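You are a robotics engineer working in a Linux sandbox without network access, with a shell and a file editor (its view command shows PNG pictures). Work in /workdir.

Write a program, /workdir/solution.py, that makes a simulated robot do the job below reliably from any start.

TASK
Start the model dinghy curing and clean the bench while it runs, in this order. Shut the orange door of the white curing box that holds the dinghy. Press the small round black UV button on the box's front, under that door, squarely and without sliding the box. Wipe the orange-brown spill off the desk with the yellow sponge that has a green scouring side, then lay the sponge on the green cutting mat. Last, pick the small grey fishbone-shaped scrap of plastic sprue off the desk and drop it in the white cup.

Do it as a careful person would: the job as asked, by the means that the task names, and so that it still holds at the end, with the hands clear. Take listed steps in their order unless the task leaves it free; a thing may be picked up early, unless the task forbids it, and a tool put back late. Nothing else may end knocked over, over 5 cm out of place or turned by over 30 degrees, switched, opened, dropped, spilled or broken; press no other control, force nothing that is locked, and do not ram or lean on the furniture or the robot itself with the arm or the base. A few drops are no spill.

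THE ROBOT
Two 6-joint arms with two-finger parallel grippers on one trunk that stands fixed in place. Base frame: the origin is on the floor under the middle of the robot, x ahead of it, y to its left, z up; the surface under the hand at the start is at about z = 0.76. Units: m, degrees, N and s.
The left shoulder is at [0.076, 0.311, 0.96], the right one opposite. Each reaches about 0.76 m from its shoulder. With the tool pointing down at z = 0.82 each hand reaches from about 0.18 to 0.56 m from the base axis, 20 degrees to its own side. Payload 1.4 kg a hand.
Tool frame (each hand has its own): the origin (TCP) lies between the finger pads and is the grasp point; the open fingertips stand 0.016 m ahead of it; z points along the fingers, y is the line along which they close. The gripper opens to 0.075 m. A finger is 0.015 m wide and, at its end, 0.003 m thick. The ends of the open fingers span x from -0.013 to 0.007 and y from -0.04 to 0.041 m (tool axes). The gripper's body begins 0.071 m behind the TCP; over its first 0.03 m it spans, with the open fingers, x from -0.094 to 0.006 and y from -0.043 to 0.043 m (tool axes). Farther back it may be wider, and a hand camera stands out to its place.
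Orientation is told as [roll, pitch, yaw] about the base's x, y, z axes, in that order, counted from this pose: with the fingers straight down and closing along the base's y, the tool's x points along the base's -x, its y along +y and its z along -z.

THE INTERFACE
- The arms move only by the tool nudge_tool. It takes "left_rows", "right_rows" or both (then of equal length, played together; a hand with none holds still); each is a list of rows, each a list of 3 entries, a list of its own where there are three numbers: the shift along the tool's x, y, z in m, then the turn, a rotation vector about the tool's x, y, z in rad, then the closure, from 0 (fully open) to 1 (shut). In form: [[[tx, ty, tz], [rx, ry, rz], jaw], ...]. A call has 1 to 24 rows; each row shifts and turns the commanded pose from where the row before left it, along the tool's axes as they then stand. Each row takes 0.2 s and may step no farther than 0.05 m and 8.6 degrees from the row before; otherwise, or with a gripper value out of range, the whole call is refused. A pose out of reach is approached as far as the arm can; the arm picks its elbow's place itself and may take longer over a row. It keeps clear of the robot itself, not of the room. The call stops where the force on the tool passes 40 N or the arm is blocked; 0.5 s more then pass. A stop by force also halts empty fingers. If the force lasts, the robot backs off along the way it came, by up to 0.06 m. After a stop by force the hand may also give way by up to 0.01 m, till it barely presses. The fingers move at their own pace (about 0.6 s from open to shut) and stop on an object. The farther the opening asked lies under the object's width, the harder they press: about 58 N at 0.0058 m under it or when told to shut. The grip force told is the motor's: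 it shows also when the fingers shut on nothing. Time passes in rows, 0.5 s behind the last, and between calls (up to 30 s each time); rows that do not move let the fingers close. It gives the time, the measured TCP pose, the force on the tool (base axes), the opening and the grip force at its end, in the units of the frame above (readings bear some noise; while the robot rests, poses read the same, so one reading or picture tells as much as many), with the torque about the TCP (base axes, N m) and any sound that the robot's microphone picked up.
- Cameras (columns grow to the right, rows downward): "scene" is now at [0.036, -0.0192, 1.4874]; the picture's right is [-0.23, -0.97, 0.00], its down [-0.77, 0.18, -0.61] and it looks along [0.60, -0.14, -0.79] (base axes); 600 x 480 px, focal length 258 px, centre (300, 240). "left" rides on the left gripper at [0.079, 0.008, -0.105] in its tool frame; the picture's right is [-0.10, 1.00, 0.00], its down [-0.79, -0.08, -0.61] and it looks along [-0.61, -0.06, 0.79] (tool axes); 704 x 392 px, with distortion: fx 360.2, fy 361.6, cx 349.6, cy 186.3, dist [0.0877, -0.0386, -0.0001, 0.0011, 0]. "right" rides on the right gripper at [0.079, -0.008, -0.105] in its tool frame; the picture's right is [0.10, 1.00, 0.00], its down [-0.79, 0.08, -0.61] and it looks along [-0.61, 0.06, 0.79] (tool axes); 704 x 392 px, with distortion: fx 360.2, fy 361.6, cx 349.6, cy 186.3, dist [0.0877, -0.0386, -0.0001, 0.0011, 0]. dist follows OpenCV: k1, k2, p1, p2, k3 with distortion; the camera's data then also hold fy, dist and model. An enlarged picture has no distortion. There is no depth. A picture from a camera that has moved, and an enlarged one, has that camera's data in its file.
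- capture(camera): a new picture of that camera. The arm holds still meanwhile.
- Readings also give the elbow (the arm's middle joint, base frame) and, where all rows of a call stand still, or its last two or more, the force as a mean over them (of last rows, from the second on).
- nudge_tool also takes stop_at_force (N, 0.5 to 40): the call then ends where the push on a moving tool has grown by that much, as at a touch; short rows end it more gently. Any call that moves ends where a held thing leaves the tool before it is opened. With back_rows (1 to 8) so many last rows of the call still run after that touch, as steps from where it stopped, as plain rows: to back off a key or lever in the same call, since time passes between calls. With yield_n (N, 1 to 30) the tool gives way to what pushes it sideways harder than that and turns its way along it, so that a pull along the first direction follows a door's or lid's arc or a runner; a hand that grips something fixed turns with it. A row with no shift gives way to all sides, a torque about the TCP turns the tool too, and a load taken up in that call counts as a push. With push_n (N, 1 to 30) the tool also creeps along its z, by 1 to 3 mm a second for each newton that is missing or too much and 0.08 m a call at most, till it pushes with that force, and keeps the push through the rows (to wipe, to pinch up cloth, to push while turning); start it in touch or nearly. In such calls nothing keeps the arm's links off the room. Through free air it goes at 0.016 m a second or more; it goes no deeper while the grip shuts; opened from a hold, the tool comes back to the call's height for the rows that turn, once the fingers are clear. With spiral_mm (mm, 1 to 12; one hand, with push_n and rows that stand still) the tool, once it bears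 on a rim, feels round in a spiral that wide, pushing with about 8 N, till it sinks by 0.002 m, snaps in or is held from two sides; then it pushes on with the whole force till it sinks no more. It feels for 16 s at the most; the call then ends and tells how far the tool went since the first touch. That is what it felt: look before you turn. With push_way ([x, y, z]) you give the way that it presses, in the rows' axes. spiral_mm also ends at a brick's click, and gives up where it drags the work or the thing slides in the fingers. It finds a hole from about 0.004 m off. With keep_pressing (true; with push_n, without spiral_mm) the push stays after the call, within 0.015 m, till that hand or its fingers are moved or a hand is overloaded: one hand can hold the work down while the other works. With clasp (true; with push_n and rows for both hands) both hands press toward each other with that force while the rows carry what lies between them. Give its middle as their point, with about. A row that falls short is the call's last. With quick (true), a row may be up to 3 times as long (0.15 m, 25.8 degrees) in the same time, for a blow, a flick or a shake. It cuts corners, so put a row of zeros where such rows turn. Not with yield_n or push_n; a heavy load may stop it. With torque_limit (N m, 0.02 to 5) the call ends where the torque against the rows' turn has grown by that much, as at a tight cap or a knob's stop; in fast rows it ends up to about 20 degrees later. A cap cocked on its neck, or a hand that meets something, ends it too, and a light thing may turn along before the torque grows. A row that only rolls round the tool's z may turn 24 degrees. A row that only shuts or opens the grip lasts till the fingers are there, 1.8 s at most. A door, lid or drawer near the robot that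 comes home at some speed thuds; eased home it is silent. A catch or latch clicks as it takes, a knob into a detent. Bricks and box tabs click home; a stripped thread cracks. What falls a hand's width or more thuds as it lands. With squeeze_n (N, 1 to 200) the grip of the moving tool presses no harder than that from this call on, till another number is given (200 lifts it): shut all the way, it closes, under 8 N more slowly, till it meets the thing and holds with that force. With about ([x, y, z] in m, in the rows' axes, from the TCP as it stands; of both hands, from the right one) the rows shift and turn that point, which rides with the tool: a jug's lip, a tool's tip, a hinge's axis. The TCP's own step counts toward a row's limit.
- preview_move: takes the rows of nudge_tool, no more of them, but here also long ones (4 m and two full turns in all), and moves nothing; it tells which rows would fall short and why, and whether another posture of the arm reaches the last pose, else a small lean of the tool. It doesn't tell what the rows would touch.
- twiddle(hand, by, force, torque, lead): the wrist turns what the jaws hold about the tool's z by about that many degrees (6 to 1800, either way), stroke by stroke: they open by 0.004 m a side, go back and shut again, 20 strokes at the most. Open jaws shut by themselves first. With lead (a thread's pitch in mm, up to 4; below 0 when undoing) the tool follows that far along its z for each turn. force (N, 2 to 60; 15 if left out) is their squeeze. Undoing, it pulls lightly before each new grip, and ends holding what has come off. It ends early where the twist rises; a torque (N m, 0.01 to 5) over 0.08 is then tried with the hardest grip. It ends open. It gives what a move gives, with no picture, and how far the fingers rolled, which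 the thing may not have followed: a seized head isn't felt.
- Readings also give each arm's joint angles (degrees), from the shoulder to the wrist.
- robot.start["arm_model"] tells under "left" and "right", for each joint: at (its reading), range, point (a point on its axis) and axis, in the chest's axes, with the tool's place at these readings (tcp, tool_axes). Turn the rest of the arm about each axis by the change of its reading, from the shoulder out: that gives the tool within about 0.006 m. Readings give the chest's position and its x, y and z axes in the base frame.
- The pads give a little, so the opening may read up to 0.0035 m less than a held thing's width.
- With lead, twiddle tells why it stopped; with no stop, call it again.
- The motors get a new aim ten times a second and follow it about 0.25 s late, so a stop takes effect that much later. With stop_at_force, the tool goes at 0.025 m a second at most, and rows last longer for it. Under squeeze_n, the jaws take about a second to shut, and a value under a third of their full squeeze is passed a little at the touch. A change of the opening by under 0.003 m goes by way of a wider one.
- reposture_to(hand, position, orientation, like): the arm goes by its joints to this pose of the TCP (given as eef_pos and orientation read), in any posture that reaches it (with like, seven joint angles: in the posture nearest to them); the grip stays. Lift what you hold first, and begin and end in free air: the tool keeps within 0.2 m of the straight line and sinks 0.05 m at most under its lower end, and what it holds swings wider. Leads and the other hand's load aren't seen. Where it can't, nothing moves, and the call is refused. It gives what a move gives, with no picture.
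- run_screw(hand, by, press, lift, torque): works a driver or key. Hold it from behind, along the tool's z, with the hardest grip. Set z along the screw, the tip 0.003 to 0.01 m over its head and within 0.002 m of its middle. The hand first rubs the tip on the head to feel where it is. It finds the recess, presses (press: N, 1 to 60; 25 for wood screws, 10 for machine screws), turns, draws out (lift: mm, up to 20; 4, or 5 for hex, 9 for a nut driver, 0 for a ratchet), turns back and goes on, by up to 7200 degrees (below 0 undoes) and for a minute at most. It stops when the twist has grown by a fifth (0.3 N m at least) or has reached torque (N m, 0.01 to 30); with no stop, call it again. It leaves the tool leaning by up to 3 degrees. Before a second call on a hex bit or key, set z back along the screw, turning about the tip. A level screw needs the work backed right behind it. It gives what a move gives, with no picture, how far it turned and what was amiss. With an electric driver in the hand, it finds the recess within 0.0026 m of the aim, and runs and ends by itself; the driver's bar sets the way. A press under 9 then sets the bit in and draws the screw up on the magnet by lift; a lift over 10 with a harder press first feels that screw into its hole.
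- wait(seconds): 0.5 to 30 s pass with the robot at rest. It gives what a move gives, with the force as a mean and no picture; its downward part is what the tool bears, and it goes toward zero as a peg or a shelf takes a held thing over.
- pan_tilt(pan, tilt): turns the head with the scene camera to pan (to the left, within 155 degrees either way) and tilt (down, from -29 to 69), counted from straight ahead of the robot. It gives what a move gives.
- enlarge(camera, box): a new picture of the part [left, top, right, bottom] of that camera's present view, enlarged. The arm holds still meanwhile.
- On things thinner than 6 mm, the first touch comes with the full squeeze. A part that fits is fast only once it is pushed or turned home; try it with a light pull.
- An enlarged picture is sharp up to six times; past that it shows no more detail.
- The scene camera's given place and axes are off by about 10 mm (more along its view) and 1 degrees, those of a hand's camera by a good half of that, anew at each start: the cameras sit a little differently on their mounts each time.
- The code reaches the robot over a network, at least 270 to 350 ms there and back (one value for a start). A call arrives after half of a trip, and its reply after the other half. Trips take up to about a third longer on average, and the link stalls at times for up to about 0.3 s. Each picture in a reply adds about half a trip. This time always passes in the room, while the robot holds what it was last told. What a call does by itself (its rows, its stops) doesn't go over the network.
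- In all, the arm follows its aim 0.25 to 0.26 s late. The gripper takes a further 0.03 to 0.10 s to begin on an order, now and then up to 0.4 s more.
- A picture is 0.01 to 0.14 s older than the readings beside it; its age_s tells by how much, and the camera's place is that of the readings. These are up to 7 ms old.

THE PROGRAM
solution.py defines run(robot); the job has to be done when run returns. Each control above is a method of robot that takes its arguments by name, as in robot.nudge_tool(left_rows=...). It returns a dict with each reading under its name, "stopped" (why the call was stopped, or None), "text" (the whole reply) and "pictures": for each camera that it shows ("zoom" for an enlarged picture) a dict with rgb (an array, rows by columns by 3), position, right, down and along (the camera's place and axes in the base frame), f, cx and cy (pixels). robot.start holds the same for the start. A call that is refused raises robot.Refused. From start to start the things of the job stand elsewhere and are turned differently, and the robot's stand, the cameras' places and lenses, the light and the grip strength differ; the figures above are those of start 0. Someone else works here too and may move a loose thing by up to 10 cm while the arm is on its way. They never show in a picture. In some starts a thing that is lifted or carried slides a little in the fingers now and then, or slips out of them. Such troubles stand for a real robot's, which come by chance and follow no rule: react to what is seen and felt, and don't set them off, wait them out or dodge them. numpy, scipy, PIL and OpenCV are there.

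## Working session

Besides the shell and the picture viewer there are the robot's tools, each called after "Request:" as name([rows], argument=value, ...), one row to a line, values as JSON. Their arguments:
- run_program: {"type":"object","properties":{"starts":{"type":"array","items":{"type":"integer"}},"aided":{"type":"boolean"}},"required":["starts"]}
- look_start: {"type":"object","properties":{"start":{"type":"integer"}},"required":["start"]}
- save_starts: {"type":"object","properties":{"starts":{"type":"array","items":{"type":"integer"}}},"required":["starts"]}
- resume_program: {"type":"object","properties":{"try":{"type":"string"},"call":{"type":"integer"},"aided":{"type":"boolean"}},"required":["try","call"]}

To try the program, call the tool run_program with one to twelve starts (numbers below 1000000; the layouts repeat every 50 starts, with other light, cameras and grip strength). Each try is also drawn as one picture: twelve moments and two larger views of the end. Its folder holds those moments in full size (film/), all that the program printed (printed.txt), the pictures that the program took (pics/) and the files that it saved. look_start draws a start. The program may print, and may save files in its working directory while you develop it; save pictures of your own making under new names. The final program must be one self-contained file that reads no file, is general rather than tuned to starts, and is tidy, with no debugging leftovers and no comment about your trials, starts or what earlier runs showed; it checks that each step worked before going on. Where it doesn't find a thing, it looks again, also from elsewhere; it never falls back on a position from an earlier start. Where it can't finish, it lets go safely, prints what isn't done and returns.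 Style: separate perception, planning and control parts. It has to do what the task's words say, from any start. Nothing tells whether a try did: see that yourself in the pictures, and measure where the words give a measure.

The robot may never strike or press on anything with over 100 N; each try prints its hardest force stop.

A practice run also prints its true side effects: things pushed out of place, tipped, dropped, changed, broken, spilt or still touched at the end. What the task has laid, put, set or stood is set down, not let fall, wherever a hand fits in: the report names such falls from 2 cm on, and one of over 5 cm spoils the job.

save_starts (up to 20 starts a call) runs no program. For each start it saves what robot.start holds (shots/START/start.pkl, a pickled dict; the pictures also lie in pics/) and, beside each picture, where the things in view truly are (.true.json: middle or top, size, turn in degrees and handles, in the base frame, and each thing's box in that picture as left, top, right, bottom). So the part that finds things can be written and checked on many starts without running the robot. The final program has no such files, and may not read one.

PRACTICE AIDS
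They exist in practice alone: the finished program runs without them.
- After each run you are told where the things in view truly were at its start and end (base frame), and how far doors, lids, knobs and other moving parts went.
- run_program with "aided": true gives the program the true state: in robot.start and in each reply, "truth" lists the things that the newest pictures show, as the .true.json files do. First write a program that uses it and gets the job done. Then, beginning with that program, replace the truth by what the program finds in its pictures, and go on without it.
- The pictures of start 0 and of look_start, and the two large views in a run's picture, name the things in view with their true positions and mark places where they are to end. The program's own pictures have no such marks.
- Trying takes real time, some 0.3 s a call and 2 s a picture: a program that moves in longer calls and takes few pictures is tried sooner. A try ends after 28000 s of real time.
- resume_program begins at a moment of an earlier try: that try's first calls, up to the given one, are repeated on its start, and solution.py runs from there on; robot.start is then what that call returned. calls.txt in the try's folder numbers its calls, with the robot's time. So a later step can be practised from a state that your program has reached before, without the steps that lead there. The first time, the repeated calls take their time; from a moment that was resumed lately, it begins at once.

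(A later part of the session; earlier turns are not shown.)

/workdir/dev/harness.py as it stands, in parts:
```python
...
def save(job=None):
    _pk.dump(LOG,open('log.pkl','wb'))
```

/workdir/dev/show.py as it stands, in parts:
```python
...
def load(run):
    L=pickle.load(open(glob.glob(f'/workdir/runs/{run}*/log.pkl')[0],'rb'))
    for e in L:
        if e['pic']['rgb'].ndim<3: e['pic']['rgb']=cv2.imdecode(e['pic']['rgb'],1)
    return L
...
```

Request:
run_program(starts=[384,387,40,41,42,43,44,45,46,47,48,49])

```text
start 384: the program ran to its end; ended at 350 s after 182 calls; force stops 0; side effects: none; picture: runs/052_start384/film.png
truly, at the start (base frame, m): curing box door middle [0.516, 0.204, 0.881], turned to 50.0 degrees (shut 0.0, open 110.0); sponge middle [0.261, -0.024, 0.776]; work mat top [0.4, -0.23, 0.763], turned -90.0 degrees; scrap sprue middle [0.439, 0.243, 0.762], turned 140.0 degrees; mixing cup middle [0.463, 0.07, 0.79], turned 41.0 degrees; work mat middle [0.4, -0.23, 0.761], turned -90.0 degrees; resin dinghy middle [0.69, 0.17, 0.823], turned -90.0 degrees; curing box middle [0.69, 0.17, 0.855], turned -90.0 degrees
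truly, at the end (base frame, m): curing box door middle [0.596, 0.166, 0.881], turned to 0.0 degrees (shut 0.0, open 110.0); curing box start button middle [0.598, 0.105, 0.787], slid to -0.0 (shut 0.0, open 0.002); sponge middle [0.364, -0.194, 0.779]; work mat top [0.4, -0.23, 0.763], turned -90.0 degrees; scrap sprue middle [0.466, 0.067, 0.788], turned -176.0 degrees; mixing cup middle [0.464, 0.068, 0.79], turned 41.0 degrees; work mat middle [0.4, -0.23, 0.761], turned -90.0 degrees; spare rudder middle [0.35, -0.83, 0.762], turned -90.0 degrees
truly, parts that move: curing box door turns from 0 (shut) to 110 (open) degrees: 50 at the start, -0 to 50 on the way, 0 at the end; curing box start button slides from 0 (shut) to 2 (open) mm: -0 at the start, -0 to 1.5 on the way, -0 at the end; parts scale tare button slides from 0 (shut) to 2 (open) mm: -0 at the start, -0 to -0 on the way, -0 at the end; charger start button slides from 0 (shut) to 2 (open) mm: -0 at the start, -0 to -0 on the way, -0 at the end
All done.

start 387: the program ran to its end; ended at 231 s after 129 calls; force stops 0; side effects: none; picture: runs/052_start387/film.png
truly, at the start (base frame, m): curing box door middle [0.566, 0.204, 0.881], turned to 50.0 degrees (shut 0.0, open 110.0); sponge middle [0.359, 0.029, 0.776]; scrap sprue middle [0.382, 0.218, 0.762], turned -156.0 degrees; mixing cup middle [0.6, -0.07, 0.79], turned 34.0 degrees; work mat middle [0.45, -0.23, 0.761], turned -90.0 degrees
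truly, at the end (base frame, m): curing box door middle [0.646, 0.166, 0.881], turned to 0.0 degrees (shut 0.0, open 110.0); curing box start button middle [0.648, 0.105, 0.787], slid to -0.0 (shut 0.0, open 0.002); sponge middle [0.451, -0.225, 0.779]; work mat top [0.45, -0.23, 0.763], turned -90.0 degrees; scrap sprue middle [0.601, -0.068, 0.788], turned -113.0 degrees; mixing cup middle [0.6, -0.07, 0.79], turned 34.0 degrees; work mat middle [0.45, -0.23, 0.761], turned -90.0 degrees; spare rudder middle [0.4, -0.83, 0.762], turned -90.0 degrees
truly, parts that move: curing box door turns from 0 (shut) to 110 (open) degrees: 50 at the start, -0 to 50 on the way, 0 at the end; curing box start button slides from 0 (shut) to 2 (open) mm: -0 at the start, -0 to 1.5 on the way, -0 at the end; parts scale tare button slides from 0 (shut) to 2 (open) mm: -0 at the start, -0 to -0 on the way, -0 at the end; charger start button slides from 0 (shut) to 2 (open) mm: -0 at the start, -0 to -0 on the way, -0 at the end
All done.

start 40: the program ran to its end; ended at 332 s after 181 calls; force stops 0; side effects: none; picture: runs/052_start40/film.png
truly, at the start (base frame, m): curing box door middle [0.566, 0.204, 0.881], turned to 50.0 degrees (shut 0.0, open 110.0); sponge middle [0.46, 0.075, 0.776]; scrap sprue middle [0.292, 0.265, 0.762], turned -177.0 degrees; mixing cup middle [0.565, 0.038, 0.79], turned 8.0 degrees; work mat middle [0.45, -0.23, 0.761], turned -90.0 degrees
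truly, at the end (base frame, m): curing box door middle [0.646, 0.166, 0.881], turned to 0.0 degrees (shut 0.0, open 110.0); curing box start button middle [0.648, 0.105, 0.787], slid to -0.0 (shut 0.0, open 0.002); sponge middle [0.41, -0.15, 0.779]; work mat top [0.45, -0.23, 0.763], turned -90.0 degrees; scrap sprue middle [0.57, 0.034, 0.788], turned -159.0 degrees; mixing cup middle [0.568, 0.034, 0.79], turned 8.0 degrees; spare rudder middle [0.4, -0.83, 0.762], turned -90.0 degrees; work mat middle [0.45, -0.23, 0.761], turned -90.0 degrees
truly, parts that move: curing box door turns from 0 (shut) to 110 (open) degrees: 50 at the start, -0 to 50 on the way, 0 at the end; curing box start button slides from 0 (shut) to 2 (open) mm: -0 at the start, -0 to 1.5 on the way, -0 at the end; parts scale tare button slides from 0 (shut) to 2 (open) mm: -0 at the start, -0 to -0 on the way, -0 at the end; charger start button slides from 0 (shut) to 2 (open) mm: -0 at the start, -0 to -0 on the way, -0 at the end
Trouble: the sprue is not where it was
All done.

start 41: the program ran to its end; ended at 250 s after 134 calls; force stops 0; side effects: none; picture: runs/052_start41/film.png
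truly, at the start (base frame, m): curing box door middle [0.566, 0.204, 0.881], turned to 50.0 degrees (shut 0.0, open 110.0); sponge middle [0.308, -0.006, 0.776]; scrap sprue middle [0.347, 0.237, 0.762], turned 87.0 degrees; mixing cup middle [0.594, -0.14, 0.79], turned 3.0 degrees; work mat middle [0.45, -0.23, 0.761], turned -90.0 degrees
truly, at the end (base frame, m): curing box door middle [0.646, 0.166, 0.881], turned to 0.0 degrees (shut 0.0, open 110.0); sponge middle [0.418, -0.151, 0.779]; work mat top [0.45, -0.23, 0.763], turned -90.0 degrees; scrap sprue middle [0.596, -0.138, 0.787], turned 39.0 degrees; mixing cup middle [0.594, -0.14, 0.79], turned 3.0 degrees; spare rudder middle [0.4, -0.83, 0.762], turned -90.0 degrees; work mat middle [0.45, -0.23, 0.761], turned -90.0 degrees
truly, parts that move: curing box door turns from 0 (shut) to 110 (open) degrees: 50 at the start, -0 to 50 on the way, 0 at the end; curing box start button slides from 0 (shut) to 2 (open) mm: -0 at the start, -0 to 1.4 on the way, -0 at the end; parts scale tare button slides from 0 (shut) to 2 (open) mm: -0 at the start, -0 to -0 on the way, -0 at the end; charger start button slides from 0 (shut) to 2 (open) mm: -0 at the start, -0 to -0 on the way, -0 at the end
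All done.

start 42: the program ran to its end; ended at 336 s after 177 calls; force stops 0; side effects: none; picture: runs/052_start42/film.png
truly, at the start (base frame, m): curing box door middle [0.566, 0.204, 0.881], turned to 50.0 degrees (shut 0.0, open 110.0); sponge middle [0.385, 0.023, 0.776]; work mat top [0.45, -0.23, 0.763], turned -90.0 degrees; scrap sprue middle [0.417, 0.266, 0.762], turned -69.0 degrees; mixing cup middle [0.576, 0.03, 0.79], turned 48.0 degrees; work mat middle [0.45, -0.23, 0.761], turned -90.0 degrees
truly, at the end (base frame, m): curing box door middle [0.646, 0.166, 0.881], turned to 0.0 degrees (shut 0.0, open 110.0); curing box start button middle [0.648, 0.105, 0.787], slid to -0.0 (shut 0.0, open 0.002); sponge middle [0.41, -0.149, 0.779]; work mat top [0.45, -0.23, 0.763], turned -90.0 degrees; scrap sprue middle [0.573, 0.019, 0.793], turned -114.0 degrees; mixing cup middle [0.582, 0.028, 0.79], turned 50.0 degrees; spare rudder middle [0.4, -0.83, 0.762], turned -90.0 degrees; work mat middle [0.45, -0.23, 0.761], turned -90.0 degrees
truly, parts that move: curing box door turns from 0 (shut) to 110 (open) degrees: 50 at the start, 0 to 50 on the way, 0 at the end; curing box start button slides from 0 (shut) to 2 (open) mm: -0 at the start, -0 to 1.5 on the way, -0 at the end; parts scale tare button slides from 0 (shut) to 2 (open) mm: -0 at the start, -0 to -0 on the way, -0 at the end; charger start button slides from 0 (shut) to 2 (open) mm: -0 at the start, -0 to -0 on the way, -0 at the end
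All done.

start 43: the program ran to its end; ended at 236 s after 127 calls; force stops 0; side effects: none; picture: runs/052_start43/film.png
truly, at the start (base frame, m): curing box door middle [0.616, 0.204, 0.881], turned to 50.0 degrees (shut 0.0, open 110.0); sponge middle [0.333, -0.011, 0.776]; scrap sprue middle [0.512, 0.25, 0.762], turned -102.0 degrees; mixing cup middle [0.643, 0.025, 0.79], turned 77.0 degrees; work mat middle [0.5, -0.23, 0.761], turned -90.0 degrees
truly, at the end (base frame, m): curing box door middle [0.696, 0.166, 0.881], turned to 0.0 degrees (shut 0.0, open 110.0); curing box start button middle [0.698, 0.105, 0.787], slid to -0.0 (shut 0.0, open 0.002); sponge middle [0.465, -0.155, 0.779]; work mat top [0.5, -0.23, 0.763], turned -90.0 degrees; scrap sprue middle [0.644, 0.027, 0.788], turned -104.0 degrees; mixing cup middle [0.643, 0.025, 0.79], turned 77.0 degrees
truly, parts that move: curing box door turns from 0 (shut) to 110 (open) degrees: 50 at the start, -0 to 50 on the way, 0 at the end; curing box start button slides from 0 (shut) to 2 (open) mm: -0 at the start, -0 to 1.2 on the way, -0 at the end; parts scale tare button slides from 0 (shut) to 2 (open) mm: -0 at the start, -0 to -0 on the way, -0 at the end; charger start button slides from 0 (shut) to 2 (open) mm: -0 at the start, -0 to -0 on the way, -0 at the end
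All done.

start 44: the program ran to its end; ended at 334 s after 175 calls; force stops 0; side effects: none; picture: runs/052_start44/film.png
truly, at the start (base frame, m): curing box door middle [0.566, 0.154, 0.881], turned to 50.0 degrees (shut 0.0, open 110.0); curing box start button middle [0.648, 0.055, 0.787], slid to -0.0 (shut 0.0, open 0.002); sponge middle [0.318, -0.073, 0.776]; work mat top [0.45, -0.28, 0.763], turned -90.0 degrees; scrap sprue middle [0.43, 0.124, 0.762], turned -78.0 degrees; mixing cup middle [0.53, 0.005, 0.79], turned -155.0 degrees; work mat middle [0.45, -0.28, 0.761], turned -90.0 degrees
truly, at the end (base frame, m): curing box door middle [0.646, 0.116, 0.881], turned to 0.0 degrees (shut 0.0, open 110.0); curing box start button middle [0.648, 0.055, 0.787], slid to -0.0 (shut 0.0, open 0.002); sponge middle [0.45, -0.278, 0.779]; work mat top [0.45, -0.28, 0.763], turned -90.0 degrees; scrap sprue middle [0.529, 0.003, 0.788], turned -178.0 degrees; mixing cup middle [0.531, 0.002, 0.79], turned -154.0 degrees; work mat middle [0.45, -0.28, 0.761], turned -90.0 degrees
truly, parts that move: curing box door turns from 0 (shut) to 110 (open) degrees: 50 at the start, -0 to 50 on the way, 0 at the end; curing box start button slides from 0 (shut) to 2 (open) mm: -0 at the start, -0 to 1.5 on the way, -0 at the end; parts scale tare button slides from 0 (shut) to 2 (open) mm: -0 at the start, -0 to -0 on the way, -0 at the end; charger start button slides from 0 (shut) to 2 (open) mm: -0 at the start, -0 to -0 on the way, -0 at the end
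All done.

start 45: the program ran to its end; ended at 237 s after 129 calls; force stops 0; side effects: none; picture: runs/052_start45/film.png
truly, at the start (base frame, m): curing box door middle [0.516, 0.254, 0.881], turned to 50.0 degrees (shut 0.0, open 110.0); sponge middle [0.37, 0.049, 0.776]; work mat top [0.4, -0.18, 0.763], turned -90.0 degrees; scrap sprue middle [0.453, 0.309, 0.762], turned -124.0 degrees; mixing cup middle [0.556, -0.001, 0.79], turned -169.0 degrees; work mat middle [0.4, -0.18, 0.761], turned -90.0 degrees
truly, at the end (base frame, m): curing box door middle [0.596, 0.216, 0.881], turned to 0.0 degrees (shut 0.0, open 110.0); curing box start button middle [0.598, 0.155, 0.787], slid to -0.0 (shut 0.0, open 0.002); sponge middle [0.363, -0.099, 0.779]; work mat top [0.4, -0.18, 0.763], turned -90.0 degrees; scrap sprue middle [0.56, 0.001, 0.792], turned -174.0 degrees; mixing cup middle [0.557, -0.001, 0.79], turned -169.0 degrees; spare rudder middle [0.35, -0.78, 0.762], turned -90.0 degrees
truly, parts that move: curing box door turns from 0 (shut) to 110 (open) degrees: 50 at the start, -0 to 50 on the way, 0 at the end; curing box start button slides from 0 (shut) to 2 (open) mm: -0 at the start, -0 to 1.5 on the way, -0 at the end; parts scale tare button slides from 0 (shut) to 2 (open) mm: -0 at the start, -0 to -0 on the way, -0 at the end; charger start button slides from 0 (shut) to 2 (open) mm: -0 at the start, -0 to -0 on the way, -0 at the end
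All done.

start 46: the program ran to its end; ended at 335 s after 180 calls; force stops 0; side effects: none; picture: runs/052_start46/film.png
truly, at the start (base frame, m): curing box door middle [0.616, 0.154, 0.881], turned to 50.0 degrees (shut 0.0, open 110.0); curing box start button middle [0.698, 0.055, 0.787], slid to -0.0 (shut 0.0, open 0.002); sponge middle [0.336, -0.103, 0.776]; scrap sprue middle [0.512, 0.088, 0.762], turned -43.0 degrees; mixing cup middle [0.468, -0.021, 0.79], turned 10.0 degrees; work mat middle [0.5, -0.28, 0.761], turned -90.0 degrees
truly, at the end (base frame, m): curing box door middle [0.696, 0.116, 0.881], turned to 0.0 degrees (shut 0.0, open 110.0); curing box start button middle [0.698, 0.055, 0.787], slid to -0.0 (shut 0.0, open 0.002); sponge middle [0.504, -0.275, 0.779]; work mat top [0.5, -0.28, 0.763], turned -90.0 degrees; scrap sprue middle [0.471, -0.029, 0.788], turned -57.0 degrees; mixing cup middle [0.47, -0.027, 0.79], turned 11.0 degrees; work mat middle [0.5, -0.28, 0.761], turned -90.0 degrees
truly, parts that move: curing box door turns from 0 (shut) to 110 (open) degrees: 50 at the start, -0 to 50 on the way, 0 at the end; curing box start button slides from 0 (shut) to 2 (open) mm: -0 at the start, -0 to 1.5 on the way, -0 at the end; parts scale tare button slides from 0 (shut) to 2 (open) mm: -0 at the start, -0 to -0 on the way, -0 at the end; charger start button slides from 0 (shut) to 2 (open) mm: -0 at the start, -0 to -0 on the way, -0 at the end
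All done.

start 47: the program ran to its end; ended at 224 s after 129 calls; force stops 0; side effects: none; picture: runs/052_start47/film.png
truly, at the start (base frame, m): curing box door middle [0.516, 0.204, 0.881], turned to 50.0 degrees (shut 0.0, open 110.0); curing box start button middle [0.598, 0.105, 0.787], slid to -0.0 (shut 0.0, open 0.002); sponge middle [0.28, -0.022, 0.776]; work mat top [0.4, -0.23, 0.763], turned -90.0 degrees; scrap sprue middle [0.372, 0.248, 0.762], turned 144.0 degrees; mixing cup middle [0.565, -0.143, 0.79], turned 66.0 degrees; work mat middle [0.4, -0.23, 0.761], turned -90.0 degrees
truly, at the end (base frame, m): curing box door middle [0.596, 0.166, 0.881], turned to 0.0 degrees (shut 0.0, open 110.0); sponge middle [0.403, -0.224, 0.779]; work mat top [0.4, -0.23, 0.763], turned -90.0 degrees; scrap sprue middle [0.564, -0.146, 0.788], turned 79.0 degrees; mixing cup middle [0.565, -0.144, 0.79], turned 67.0 degrees; work mat middle [0.4, -0.23, 0.761], turned -90.0 degrees; spare rudder middle [0.35, -0.83, 0.762], turned -90.0 degrees
truly, parts that move: curing box door turns from 0 (shut) to 110 (open) degrees: 50 at the start, 0 to 50 on the way, 0 at the end; curing box start button slides from 0 (shut) to 2 (open) mm: -0 at the start, -0 to 1.5 on the way, -0 at the end; parts scale tare button slides from 0 (shut) to 2 (open) mm: -0 at the start, -0 to -0 on the way, -0 at the end; charger start button slides from 0 (shut) to 2 (open) mm: -0 at the start, -0 to -0 on the way, -0 at the end
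All done.

start 48: the program ran to its end; ended at 313 s after 175 calls; force stops 0; side effects: none; picture: runs/052_start48/film.png
truly, at the start (base frame, m): curing box door middle [0.566, 0.254, 0.881], turned to 50.0 degrees (shut 0.0, open 110.0); curing box start button middle [0.648, 0.155, 0.787], slid to -0.0 (shut 0.0, open 0.002); sponge middle [0.317, 0.026, 0.776]; work mat top [0.45, -0.18, 0.763], turned -90.0 degrees; scrap sprue middle [0.463, 0.261, 0.762], turned -135.0 degrees; mixing cup middle [0.473, 0.07, 0.79], turned 46.0 degrees; work mat middle [0.45, -0.18, 0.761], turned -90.0 degrees
truly, at the end (base frame, m): curing box door middle [0.646, 0.216, 0.881], turned to 0.0 degrees (shut 0.0, open 110.0); curing box start button middle [0.648, 0.155, 0.787], slid to -0.0 (shut 0.0, open 0.002); sponge middle [0.417, -0.101, 0.779]; work mat top [0.45, -0.18, 0.763], turned -90.0 degrees; scrap sprue middle [0.474, 0.066, 0.788], turned -178.0 degrees; mixing cup middle [0.473, 0.067, 0.79], turned 45.0 degrees; spare rudder middle [0.4, -0.78, 0.762], turned -90.0 degrees
truly, parts that move: curing box door turns from 0 (shut) to 110 (open) degrees: 50 at the start, -0 to 50 on the way, 0 at the end; curing box start button slides from 0 (shut) to 2 (open) mm: -0 at the start, -0 to 1.5 on the way, -0 at the end; parts scale tare button slides from 0 (shut) to 2 (open) mm: -0 at the start, -0 to -0 on the way, -0 at the end; charger start button slides from 0 (shut) to 2 (open) mm: -0 at the start, -0 to -0 on the way, -0 at the end
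All done.

start 49: the program ran to its end; ended at 334 s after 178 calls; force stops 0; side effects: none; picture: runs/052_start49/film.png
truly, at the start (base frame, m): curing box door middle [0.616, 0.254, 0.881], turned to 50.0 degrees (shut 0.0, open 110.0); curing box start button middle [0.698, 0.155, 0.787], slid to -0.0 (shut 0.0, open 0.002); sponge middle [0.467, 0.031, 0.776]; work mat top [0.5, -0.18, 0.763], turned -90.0 degrees; scrap sprue middle [0.348, 0.318, 0.762], turned 137.0 degrees; mixing cup middle [0.575, 0.038, 0.79], turned -127.0 degrees; work mat middle [0.5, -0.18, 0.761], turned -90.0 degrees
truly, at the end (base frame, m): curing box door middle [0.696, 0.216, 0.881], turned to 0.0 degrees (shut 0.0, open 110.0); curing box start button middle [0.698, 0.155, 0.787], slid to -0.0 (shut 0.0, open 0.002); sponge middle [0.468, -0.099, 0.779]; work mat top [0.5, -0.18, 0.763], turned -90.0 degrees; scrap sprue middle [0.587, 0.037, 0.792], turned -146.0 degrees; mixing cup middle [0.578, 0.035, 0.79], turned -126.0 degrees; spare rudder middle [0.45, -0.78, 0.762], turned -90.0 degrees
truly, parts that move: curing box door turns from 0 (shut) to 110 (open) degrees: 50 at the start, -0 to 50 on the way, 0 at the end; curing box start button slides from 0 (shut) to 2 (open) mm: -0 at the start, -0 to 1.5 on the way, -0 at the end; parts scale tare button slides from 0 (shut) to 2 (open) mm: -0 at the start, -0 to -0 on the way, -0 at the end; charger start button slides from 0 (shut) to 2 (open) mm: -0 at the start, -0 to -0 on the way, -0 at the end
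All done.
```

```bash
cd /workdir/runs; ls 052_start40 052_start40/film; ls 052_start40/pics | head -50; for d in 052_*; do echo == $d; cat $d/printed.txt; grep -ci thud $d/calls.txt; done; head -30 052_start40/calls.txt | cut -c1-220
```

```text
052_start40:
calls.txt
film
film.png
pics
printed.txt
solution.py

052_start40/film:
00_0s.png
01_13s.png
02_45s.png
03_63s.png
04_83s.png
05_102s.png
06_134s.png
07_163s.png
08_195s.png
09_231s.png
10_291s.png
11_332s.png
000_left.json
000_left.png
000_right.json
000_right.png
000_scene.json
000_scene.png
004_scene.json
004_scene.png
005_zoom.json
005_zoom.png
006_zoom.json
006_zoom.png
007_zoom.json
007_zoom.png
011_left.json
011_left.png
013_left.json
013_left.png
016_zoom.json
016_zoom.png
020_right.json
020_right.png
022_right.json
022_right.png
025_zoom.json
025_zoom.png
026_zoom.json
026_zoom.png
030_left.json
030_left.png
032_left.json
032_left.png
053_zoom.json
053_zoom.png
054_zoom.json
054_zoom.png
059_zoom.json
059_zoom.png
061_zoom.json
061_zoom.png
064_zoom.json
064_zoom.png
066_zoom.json
066_zoom.png
069_zoom.json
069_zoom.png
074_zoom.json
074_zoom.png
075_zoom.json
075_zoom.png
== 052_start384
All done.
0
== 052_start387
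All done.
0
== 052_start40
Trouble: the sprue is not where it was
All done.
0
== 052_start41
All done.
0
== 052_start42
All done.
0
== 052_start43
All done.
0
== 052_start44
All done.
0
== 052_start45
All done.
0
== 052_start46
All done.
0
== 052_start47
All done.
0
== 052_start48
All done.
0
== 052_start49
All done.
0
1 4.1 s nudge_tool
2 5.5 s pan_tilt
3 5.9 s capture
4 6.4 s enlarge
5 7.6 s enlarge
6 8.1 s enlarge
7 9.6 s nudge_tool
8 13.4 s nudge_tool
9 13.8 s capture
10 17.0 s nudge_tool
11 17.3 s capture
12 22.7 s nudge_tool
13 23.0 s enlarge
14 24.4 s nudge_tool
15 28.1 s nudge_tool
16 28.4 s capture
17 32.0 s nudge_tool
18 32.4 s capture
19 36.7 s nudge_tool
20 37.0 s enlarge
21 37.6 s enlarge
22 39.9 s nudge_tool
23 45.0 s nudge_tool
24 45.3 s capture
25 47.1 s nudge_tool
26 47.5 s capture
27 48.9 s nudge_tool
28 50.0 s nudge_tool
29 51.0 s nudge_tool
30 52.0 s nudge_tool
```

View /workdir/runs/052_start40/film.png

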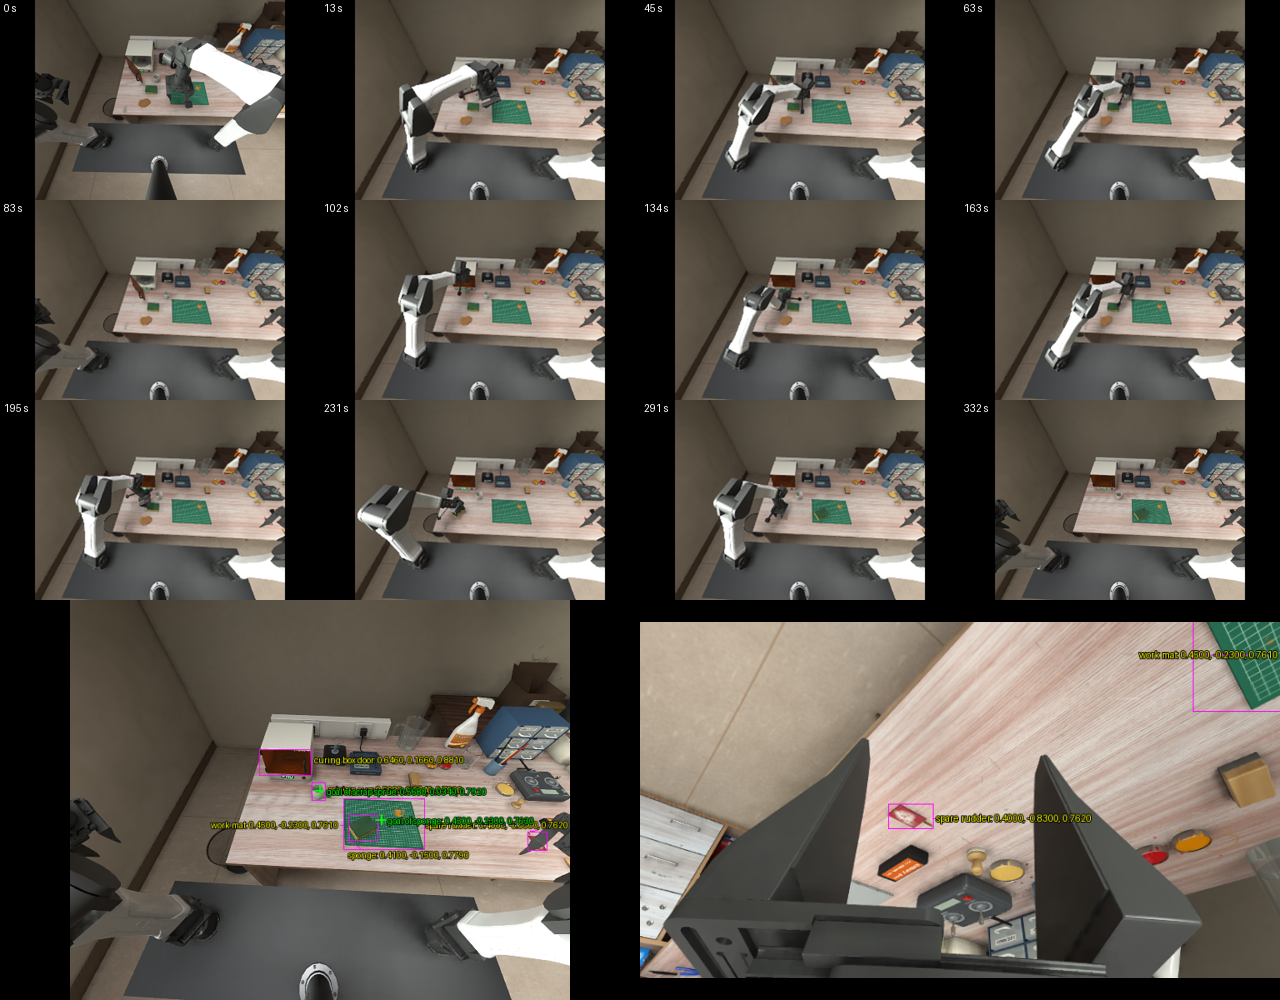

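```bash
cd /workdir/runs; python3 - <<'E'
import glob, json, os
from PIL import Image, ImageDraw
import numpy as np
for s in [40,41]:
    d=f'052_start{s}'
    for f in sorted(glob.glob(d+'/pics/*.json')):
        if 'zoom' in f or 'scene' in f:
            j=json.load(open(f))
            im=Image.open(f[:-5]+'.png')
            print(os.path.basename(f), im.size, round(j['f']), np.round(j['position'],2), round(j['cx']), round(j['cy']))
E
```

```text
000_scene.json (600, 480) 234 [0.02 0.   1.47] 300 240
004_scene.json (600, 480) 234 [0.03 0.   1.48] 300 240
005_zoom.json (600, 480) 1170 [0.03 0.   1.48] -55 115
006_zoom.json (600, 480) 1404 [0.03 0.   1.48] 540 456
007_zoom.json (600, 480) 1404 [0.03 0.   1.48] 546 456
016_zoom.json (600, 480) 780 [0.03 0.   1.48] 333 143
025_zoom.json (600, 480) 1404 [0.03 0.   1.48] 546 456
026_zoom.json (600, 480) 780 [0.03 0.   1.48] 333 143
053_zoom.json (600, 480) 1404 [0.03 0.   1.48] 546 456
054_zoom.json (600, 480) 780 [0.03 0.   1.48] 333 143
059_zoom.json (600, 480) 1404 [0.03 0.   1.48] 210 288
061_zoom.json (600, 480) 1404 [0.03 0.   1.48] 546 456
064_zoom.json (600, 480) 1404 [0.03 0.   1.48] 546 456
066_zoom.json (600, 480) 1404 [0.03 0.   1.48] 546 456
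069_zoom.json (600, 480) 1404 [0.03 0.   1.48] 546 456
074_zoom.json (600, 480) 1404 [0.03 0.   1.48] 546 456
075_zoom.json (600, 480) 1404 [0.03 0.   1.48] 546 456
076_zoom.json (600, 480) 780 [0.03 0.   1.48] 333 143
080_zoom.json (600, 480) 1404 [0.03 0.   1.48] 210 288
102_zoom.json (600, 480) 1404 [0.03 0.   1.48] 546 456
103_zoom.json (600, 480) 780 [0.03 0.   1.48] 333 143
128_zoom.json (600, 480) 780 [0.03 0.   1.48] 333 143
129_zoom.json (600, 480) 780 [0.03 0.   1.48] 333 143
133_zoom.json (600, 480) 1404 [0.03 0.   1.48] 318 276
150_zoom.json (600, 480) 1404 [0.03 0.   1.48] 318 276
155_zoom.json (600, 480) 1404 [0.03 0.   1.48] 510 -42
167_zoom.json (600, 480) 780 [0.03 0.   1.48] 333 143
168_zoom.json (600, 480) 1404 [0.03 0.   1.48] 510 -42
169_zoom.json (600, 480) 780 [0.03 0.   1.48] 333 143
172_zoom.json (600, 480) 1404 [0.03 0.   1.48] 318 276
180_zoom.json (600, 480) 780 [0.03 0.   1.48] 333 143
183_zoom.json (600, 480) 1404 [0.03 0.   1.48] 318 276
212_zoom.json (600, 480) 780 [0.03 0.   1.48] 333 143
213_zoom.json (600, 480) 826 [0.03 0.   1.48] 106 198
214_zoom.json (600, 480) 780 [0.03 0.   1.48] 553 137
215_zoom.json (600, 480) 1404 [0.03 0.   1.48] 318 276
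000_scene.json (600, 480) 229 [ 0.03 -0.01  1.48] 300 240
004_scene.json (600, 480) 229 [0.03 0.   1.48] 300 240
005_zoom.json (600, 480) 1146 [0.03 0.   1.48] -65 150
006_zoom.json (600, 480) 1375 [0.03 0.   1.48] 516 480
007_zoom.json (600, 480) 1375 [0.03 0.   1.48] 516 480
016_zoom.json (600, 480) 809 [0.03 0.   1.48] 325 162
025_zoom.json (600, 480) 1375 [0.03 0.   1.48] 516 480
026_zoom.json (600, 480) 809 [0.03 0.   1.48] 325 162
030_zoom.json (600, 480) 1375 [0.03 0.   1.48] 36 330
032_zoom.json (600, 480) 1375 [0.03 0.   1.48] 516 480
035_zoom.json (600, 480) 1375 [0.03 0.   1.48] 516 480
037_zoom.json (600, 480) 1375 [0.03 0.   1.48] 516 480
040_zoom.json (600, 480) 1375 [0.03 0.   1.48] 516 480
045_zoom.json (600, 480) 1375 [0.03 0.   1.48] 516 480
046_zoom.json (600, 480) 1375 [0.03 0.   1.48] 516 480
047_zoom.json (600, 480) 809 [0.03 0.   1.48] 325 162
051_zoom.json (600, 480) 1375 [0.03 0.   1.48] 36 330
077_zoom.json (600, 480) 1375 [0.03 0.   1.48] 516 480
079_zoom.json (600, 480) 809 [0.03 0.   1.48] 325 162
084_zoom.json (600, 480) 1375 [0.03 0.   1.48] 36 330
102_zoom.json (600, 480) 1375 [0.03 0.   1.48] 36 330
107_zoom.json (600, 480) 1375 [0.03 0.   1.48] 480 -6
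121_zoom.json (600, 480) 809 [0.03 0.   1.48] 325 162
122_zoom.json (600, 480) 1375 [0.03 0.   1.48] 480 -6
123_zoom.json (600, 480) 809 [0.03 0.   1.48] 325 162
126_zoom.json (600, 480) 1375 [0.03 0.   1.48] 36 330
158_zoom.json (600, 480) 809 [0.03 0.   1.48] 325 162
159_zoom.json (600, 480) 859 [0.03 0.   1.48] 86 218
161_zoom.json (600, 480) 809 [0.03 0.   1.48] 547 155
162_zoom.json (600, 480) 1375 [0.03 0.   1.48] 36 330
```

```bash
cd /workdir/runs; cat > /workdir/dev/before_after.py <<'E'
import glob, json, sys
from PIL import Image, ImageDraw
run=sys.argv[1]; starts=[int(s) for s in sys.argv[3:]]
W,H=400,320
sheet=Image.new('RGB',(W*4,H*((len(starts)+1)//2)))
for k,s in enumerate(starts):
    fs=sorted(glob.glob(f'/workdir/runs/{run}_start{s}/pics/*_zoom.json'))
    js=[json.load(open(f)) for f in fs]
    key=lambda j:(round(j['f']),round(j['cx']),round(j['cy']))
    head=[(f,j) for f,j in zip(fs,js) if j['position'][2]>1.4]
    wide=[(f,j) for f,j in head if j['f']<1000]
    k0=key(wide[0][1])
    same=[f for f,j in wide if key(j)==k0]
    for i,f in enumerate([same[1],same[-1]]):
        im=Image.open(f[:-5]+'.png').convert('RGB').resize((W,H),Image.LANCZOS)
        ImageDraw.Draw(im).text((5,5),f'{s} '+['before','after'][i],fill=(255,255,0))
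        sheet.paste(im,((k%2*2+i)*W,k//2*H))
sheet.save(sys.argv[2])
E
python3 /workdir/dev/before_after.py 052 /workdir/pics/ba_052a.png 384 387 40 41 42 43; python3 /workdir/dev/before_after.py 052 /workdir/pics/ba_052b.png 44 45 46 47 48 49
```

```text
(no output)
```

View /workdir/pics/ba_052a.png

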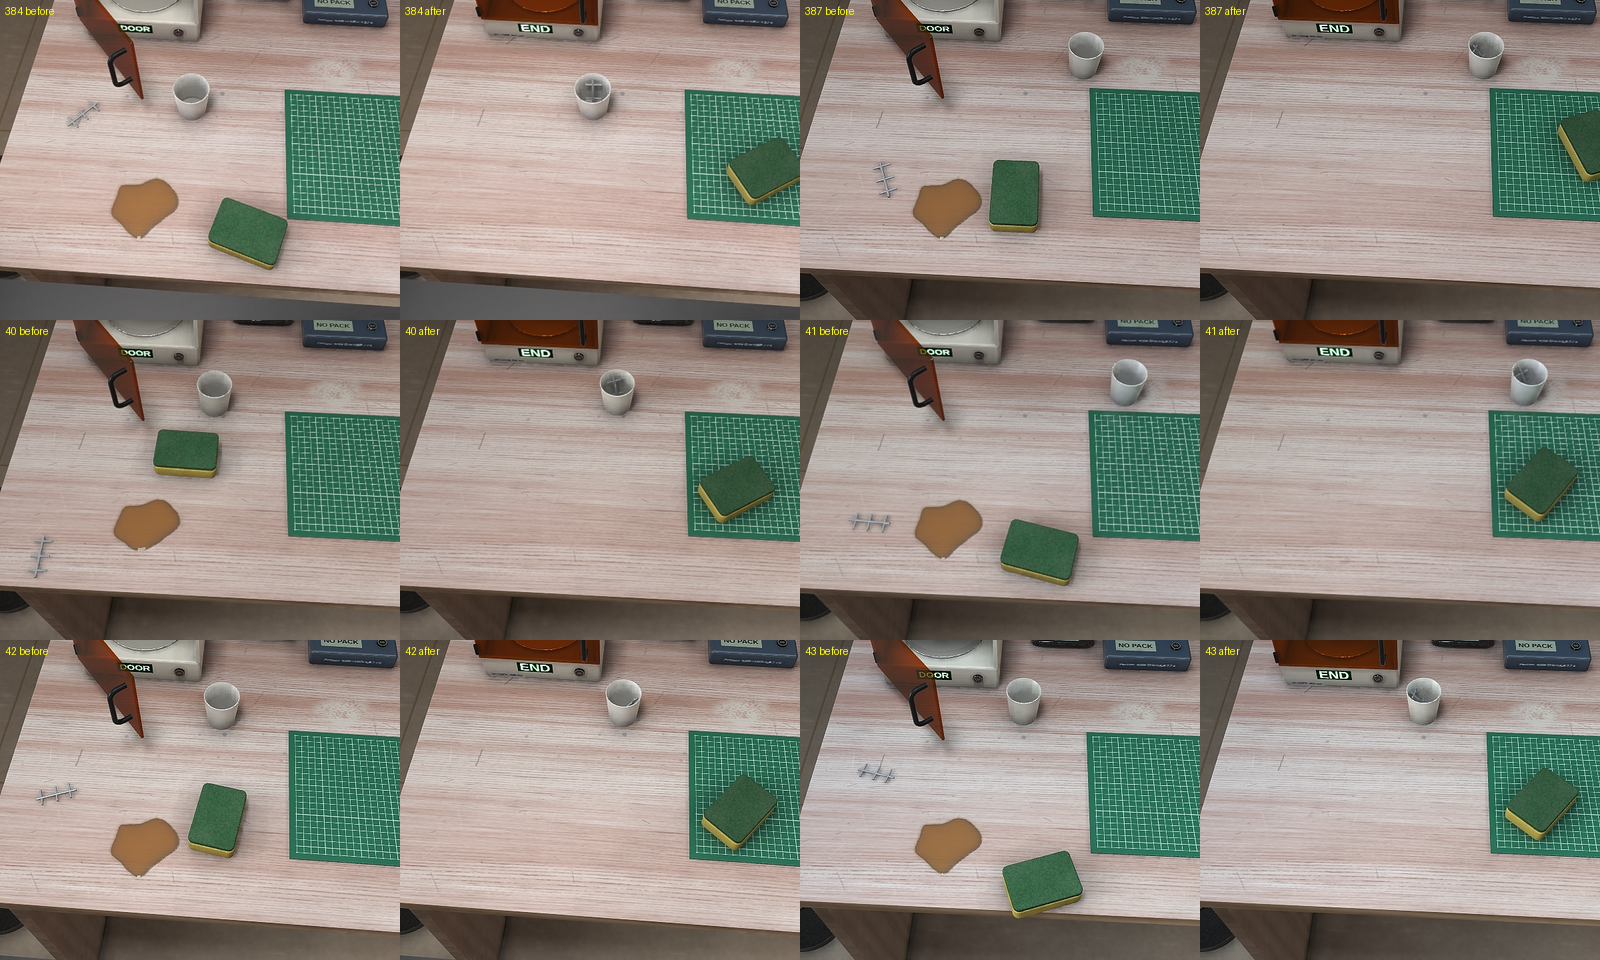

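View /workdir/pics/ba_052b.png

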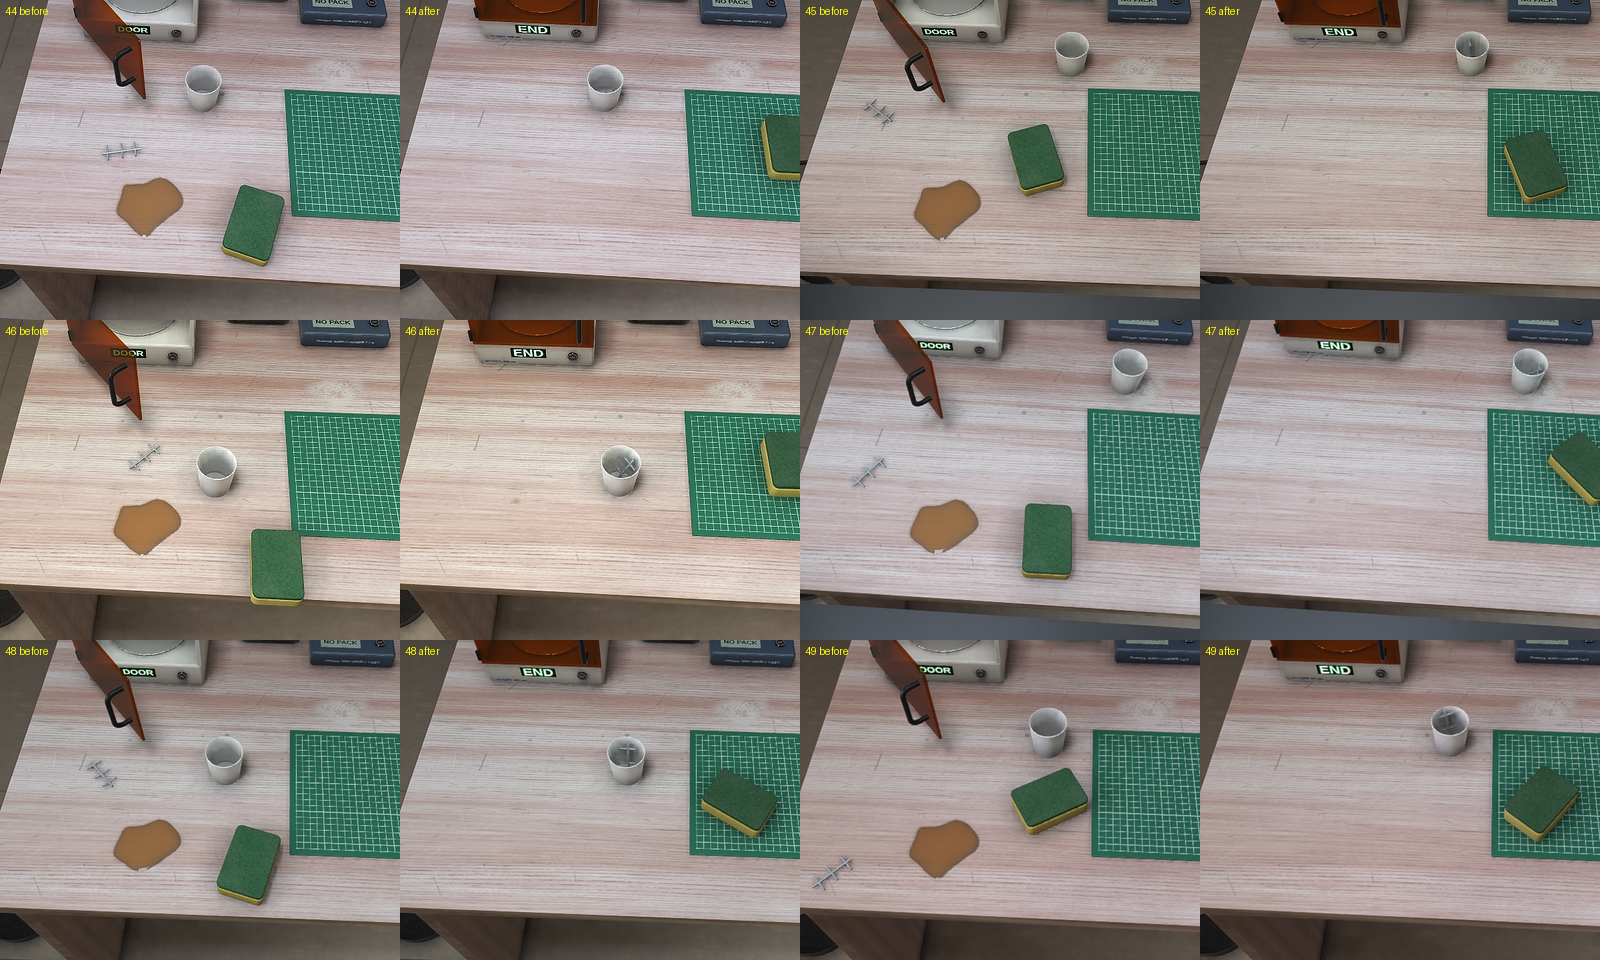

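```bash
cd /workdir/runs/052_start40/pics; ls *.png | tail -22; python3 - <<'E'
from PIL import Image, ImageDraw
import glob
fs=[f for f in sorted(glob.glob('*.png')) if 165<=int(f[:3])<=190]
W,H=400,320
sheet=Image.new('RGB',(W*4,H*((len(fs)+3)//4)))
for k,f in enumerate(fs):
    im=Image.open(f).convert('RGB'); im.thumbnail((W,H))
    ImageDraw.Draw(im).text((5,5),f,fill=(255,255,0))
    sheet.paste(im,(k%4*W,k//4*H))
sheet.save('/workdir/pics/s40_retry.png')
E
grep -n "is not where it was" -B14 -A6 /workdir/solution.py | sed -n 1,90p
```

```text
129_zoom.png
133_zoom.png
134_left.png
136_left.png
143_left.png
150_zoom.png
155_zoom.png
167_zoom.png
168_zoom.png
169_zoom.png
172_zoom.png
173_left.png
175_left.png
180_zoom.png
183_zoom.png
184_left.png
186_left.png
196_left.png
212_zoom.png
213_zoom.png
214_zoom.png
215_zoom.png
1542-
1543-    def check_cup(self, hand):
1544-        """Before the hand goes low: is the cup, if the head can see its place, still there?
1545-
1546-        The arm's shadow can hide the cup too, so a cup that is merely not seen stops the hand only once.
1547-        """
1548-        if self.bench.cup is None:
1549-            return
1550-        place = self.bench.cup[:3, 3]
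1551-        seen = find_cup(self.head.close_up(place, 0.16), place, 0.12)
1552-        outline = place + grid([-CUP_RADIUS, CUP_RADIUS], [-CUP_RADIUS, CUP_RADIUS], [0.0, CUP_HEIGHT]).reshape(-1, 3)
1553-        in_sight = hidden_part(hand.arm, hand.joints, hand.load, self.head.eye, outline)[0] == 0.0
1554-        if seen is None and in_sight and not self.cup_was_missed:
1555-            self.cup_was_missed = True
1556:            raise Trouble("the cup is not where it was")
1557-        if seen is not None and apart(seen, self.bench.cup) > 0.025:
1558-            raise Trouble("the cup has been moved")
1559-
1560-    def sprue_shows_in_cup(self):
1561-        """Unless the sprue is seen on the desk, look into the cup: with the head, then from above with a hand."""
1562-        self.bench.sprue = None
--
1600-        """Bring the open hand close over a grasp, going by its own camera.
1601-
1602-        Tells where the thing appears to the hand, and the grasp on it there.
1603-        """
1604-        seen = expected = getattr(self.bench, name)
1605-        grip = np.linalg.inv(expected) @ grasp
1606-        self.bench.tried_grasps.append(grasp)
1607-        hand.open_to(opening)
1608-        hand.travel(approach(grasp)[0], self.bench.solids())
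1609-        if name != "cup":
1610-            self.check_cup(hand)
1611-        for reach in (0.035, 0.015, 0.015):
1612-            before, seen = seen, NEAR_FINDERS[name](hand.look(), seen[:3, 3], reach)
1613-            if seen is None:
1614:                raise Trouble("the %s is not where it was" % name)
1615-            turn = (yaw_of(seen) - yaw_of(expected) + 90.0) % 180.0 - 90.0
1616-            if abs(turn) > 20.0 or apart(seen, expected) > 0.035:
1617-                raise Trouble("the %s has been moved" % name)
1618-            seen = on_desk(seen[0, 3], seen[1, 3], yaw_of(expected) + turn, seen[2, 3])
1619-            if reach < 0.02 and apart(seen, before) < 0.004:
1620-                break
--
1900-            way, spare = plan_drop(hand.arm, bench, held)
1901-            if spare < 0.002:
1902-                raise Trouble("the cup is out of reach")
1903-            hand.travel(plan_cup_view(hand.arm, bench, held, way[0], side), bench.solids())
1904-            seen = trace_cup(hand.look(), bench.cup[:3, 3], 0.035)
1905-            if seen is not None and apart(seen, bench.cup) < 0.035:
1906-                return shifted(way, seen[:3, 3] - bench.cup[:3, 3])
1907-            nearby = spots(bench.cup[:3, 3], 0.12, 0.03).reshape(-1, 3)
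1908-            hand.travel(plan_step_aside(hand.arm, bench, shifted(hand.taken_at, 0.09 * UP), hand.load,
1909-                                        self.head.eye, nearby), bench.solids())
1910-            seen = find_cup(self.head.close_up(bench.cup[:3, 3], 0.2), bench.cup[:3, 3], 0.15)
1911-            if seen is None:
1912-                break
1913-            bench.cup = seen
1914:        raise Trouble("the cup is not where it was")
1915-
1916-    def attempt(self, step):
1917-        """Call a step until it finds itself done, letting go safely after each trouble."""
1918-        for _ in range(TRIES):
1919-            try:
1920-                if step():
```

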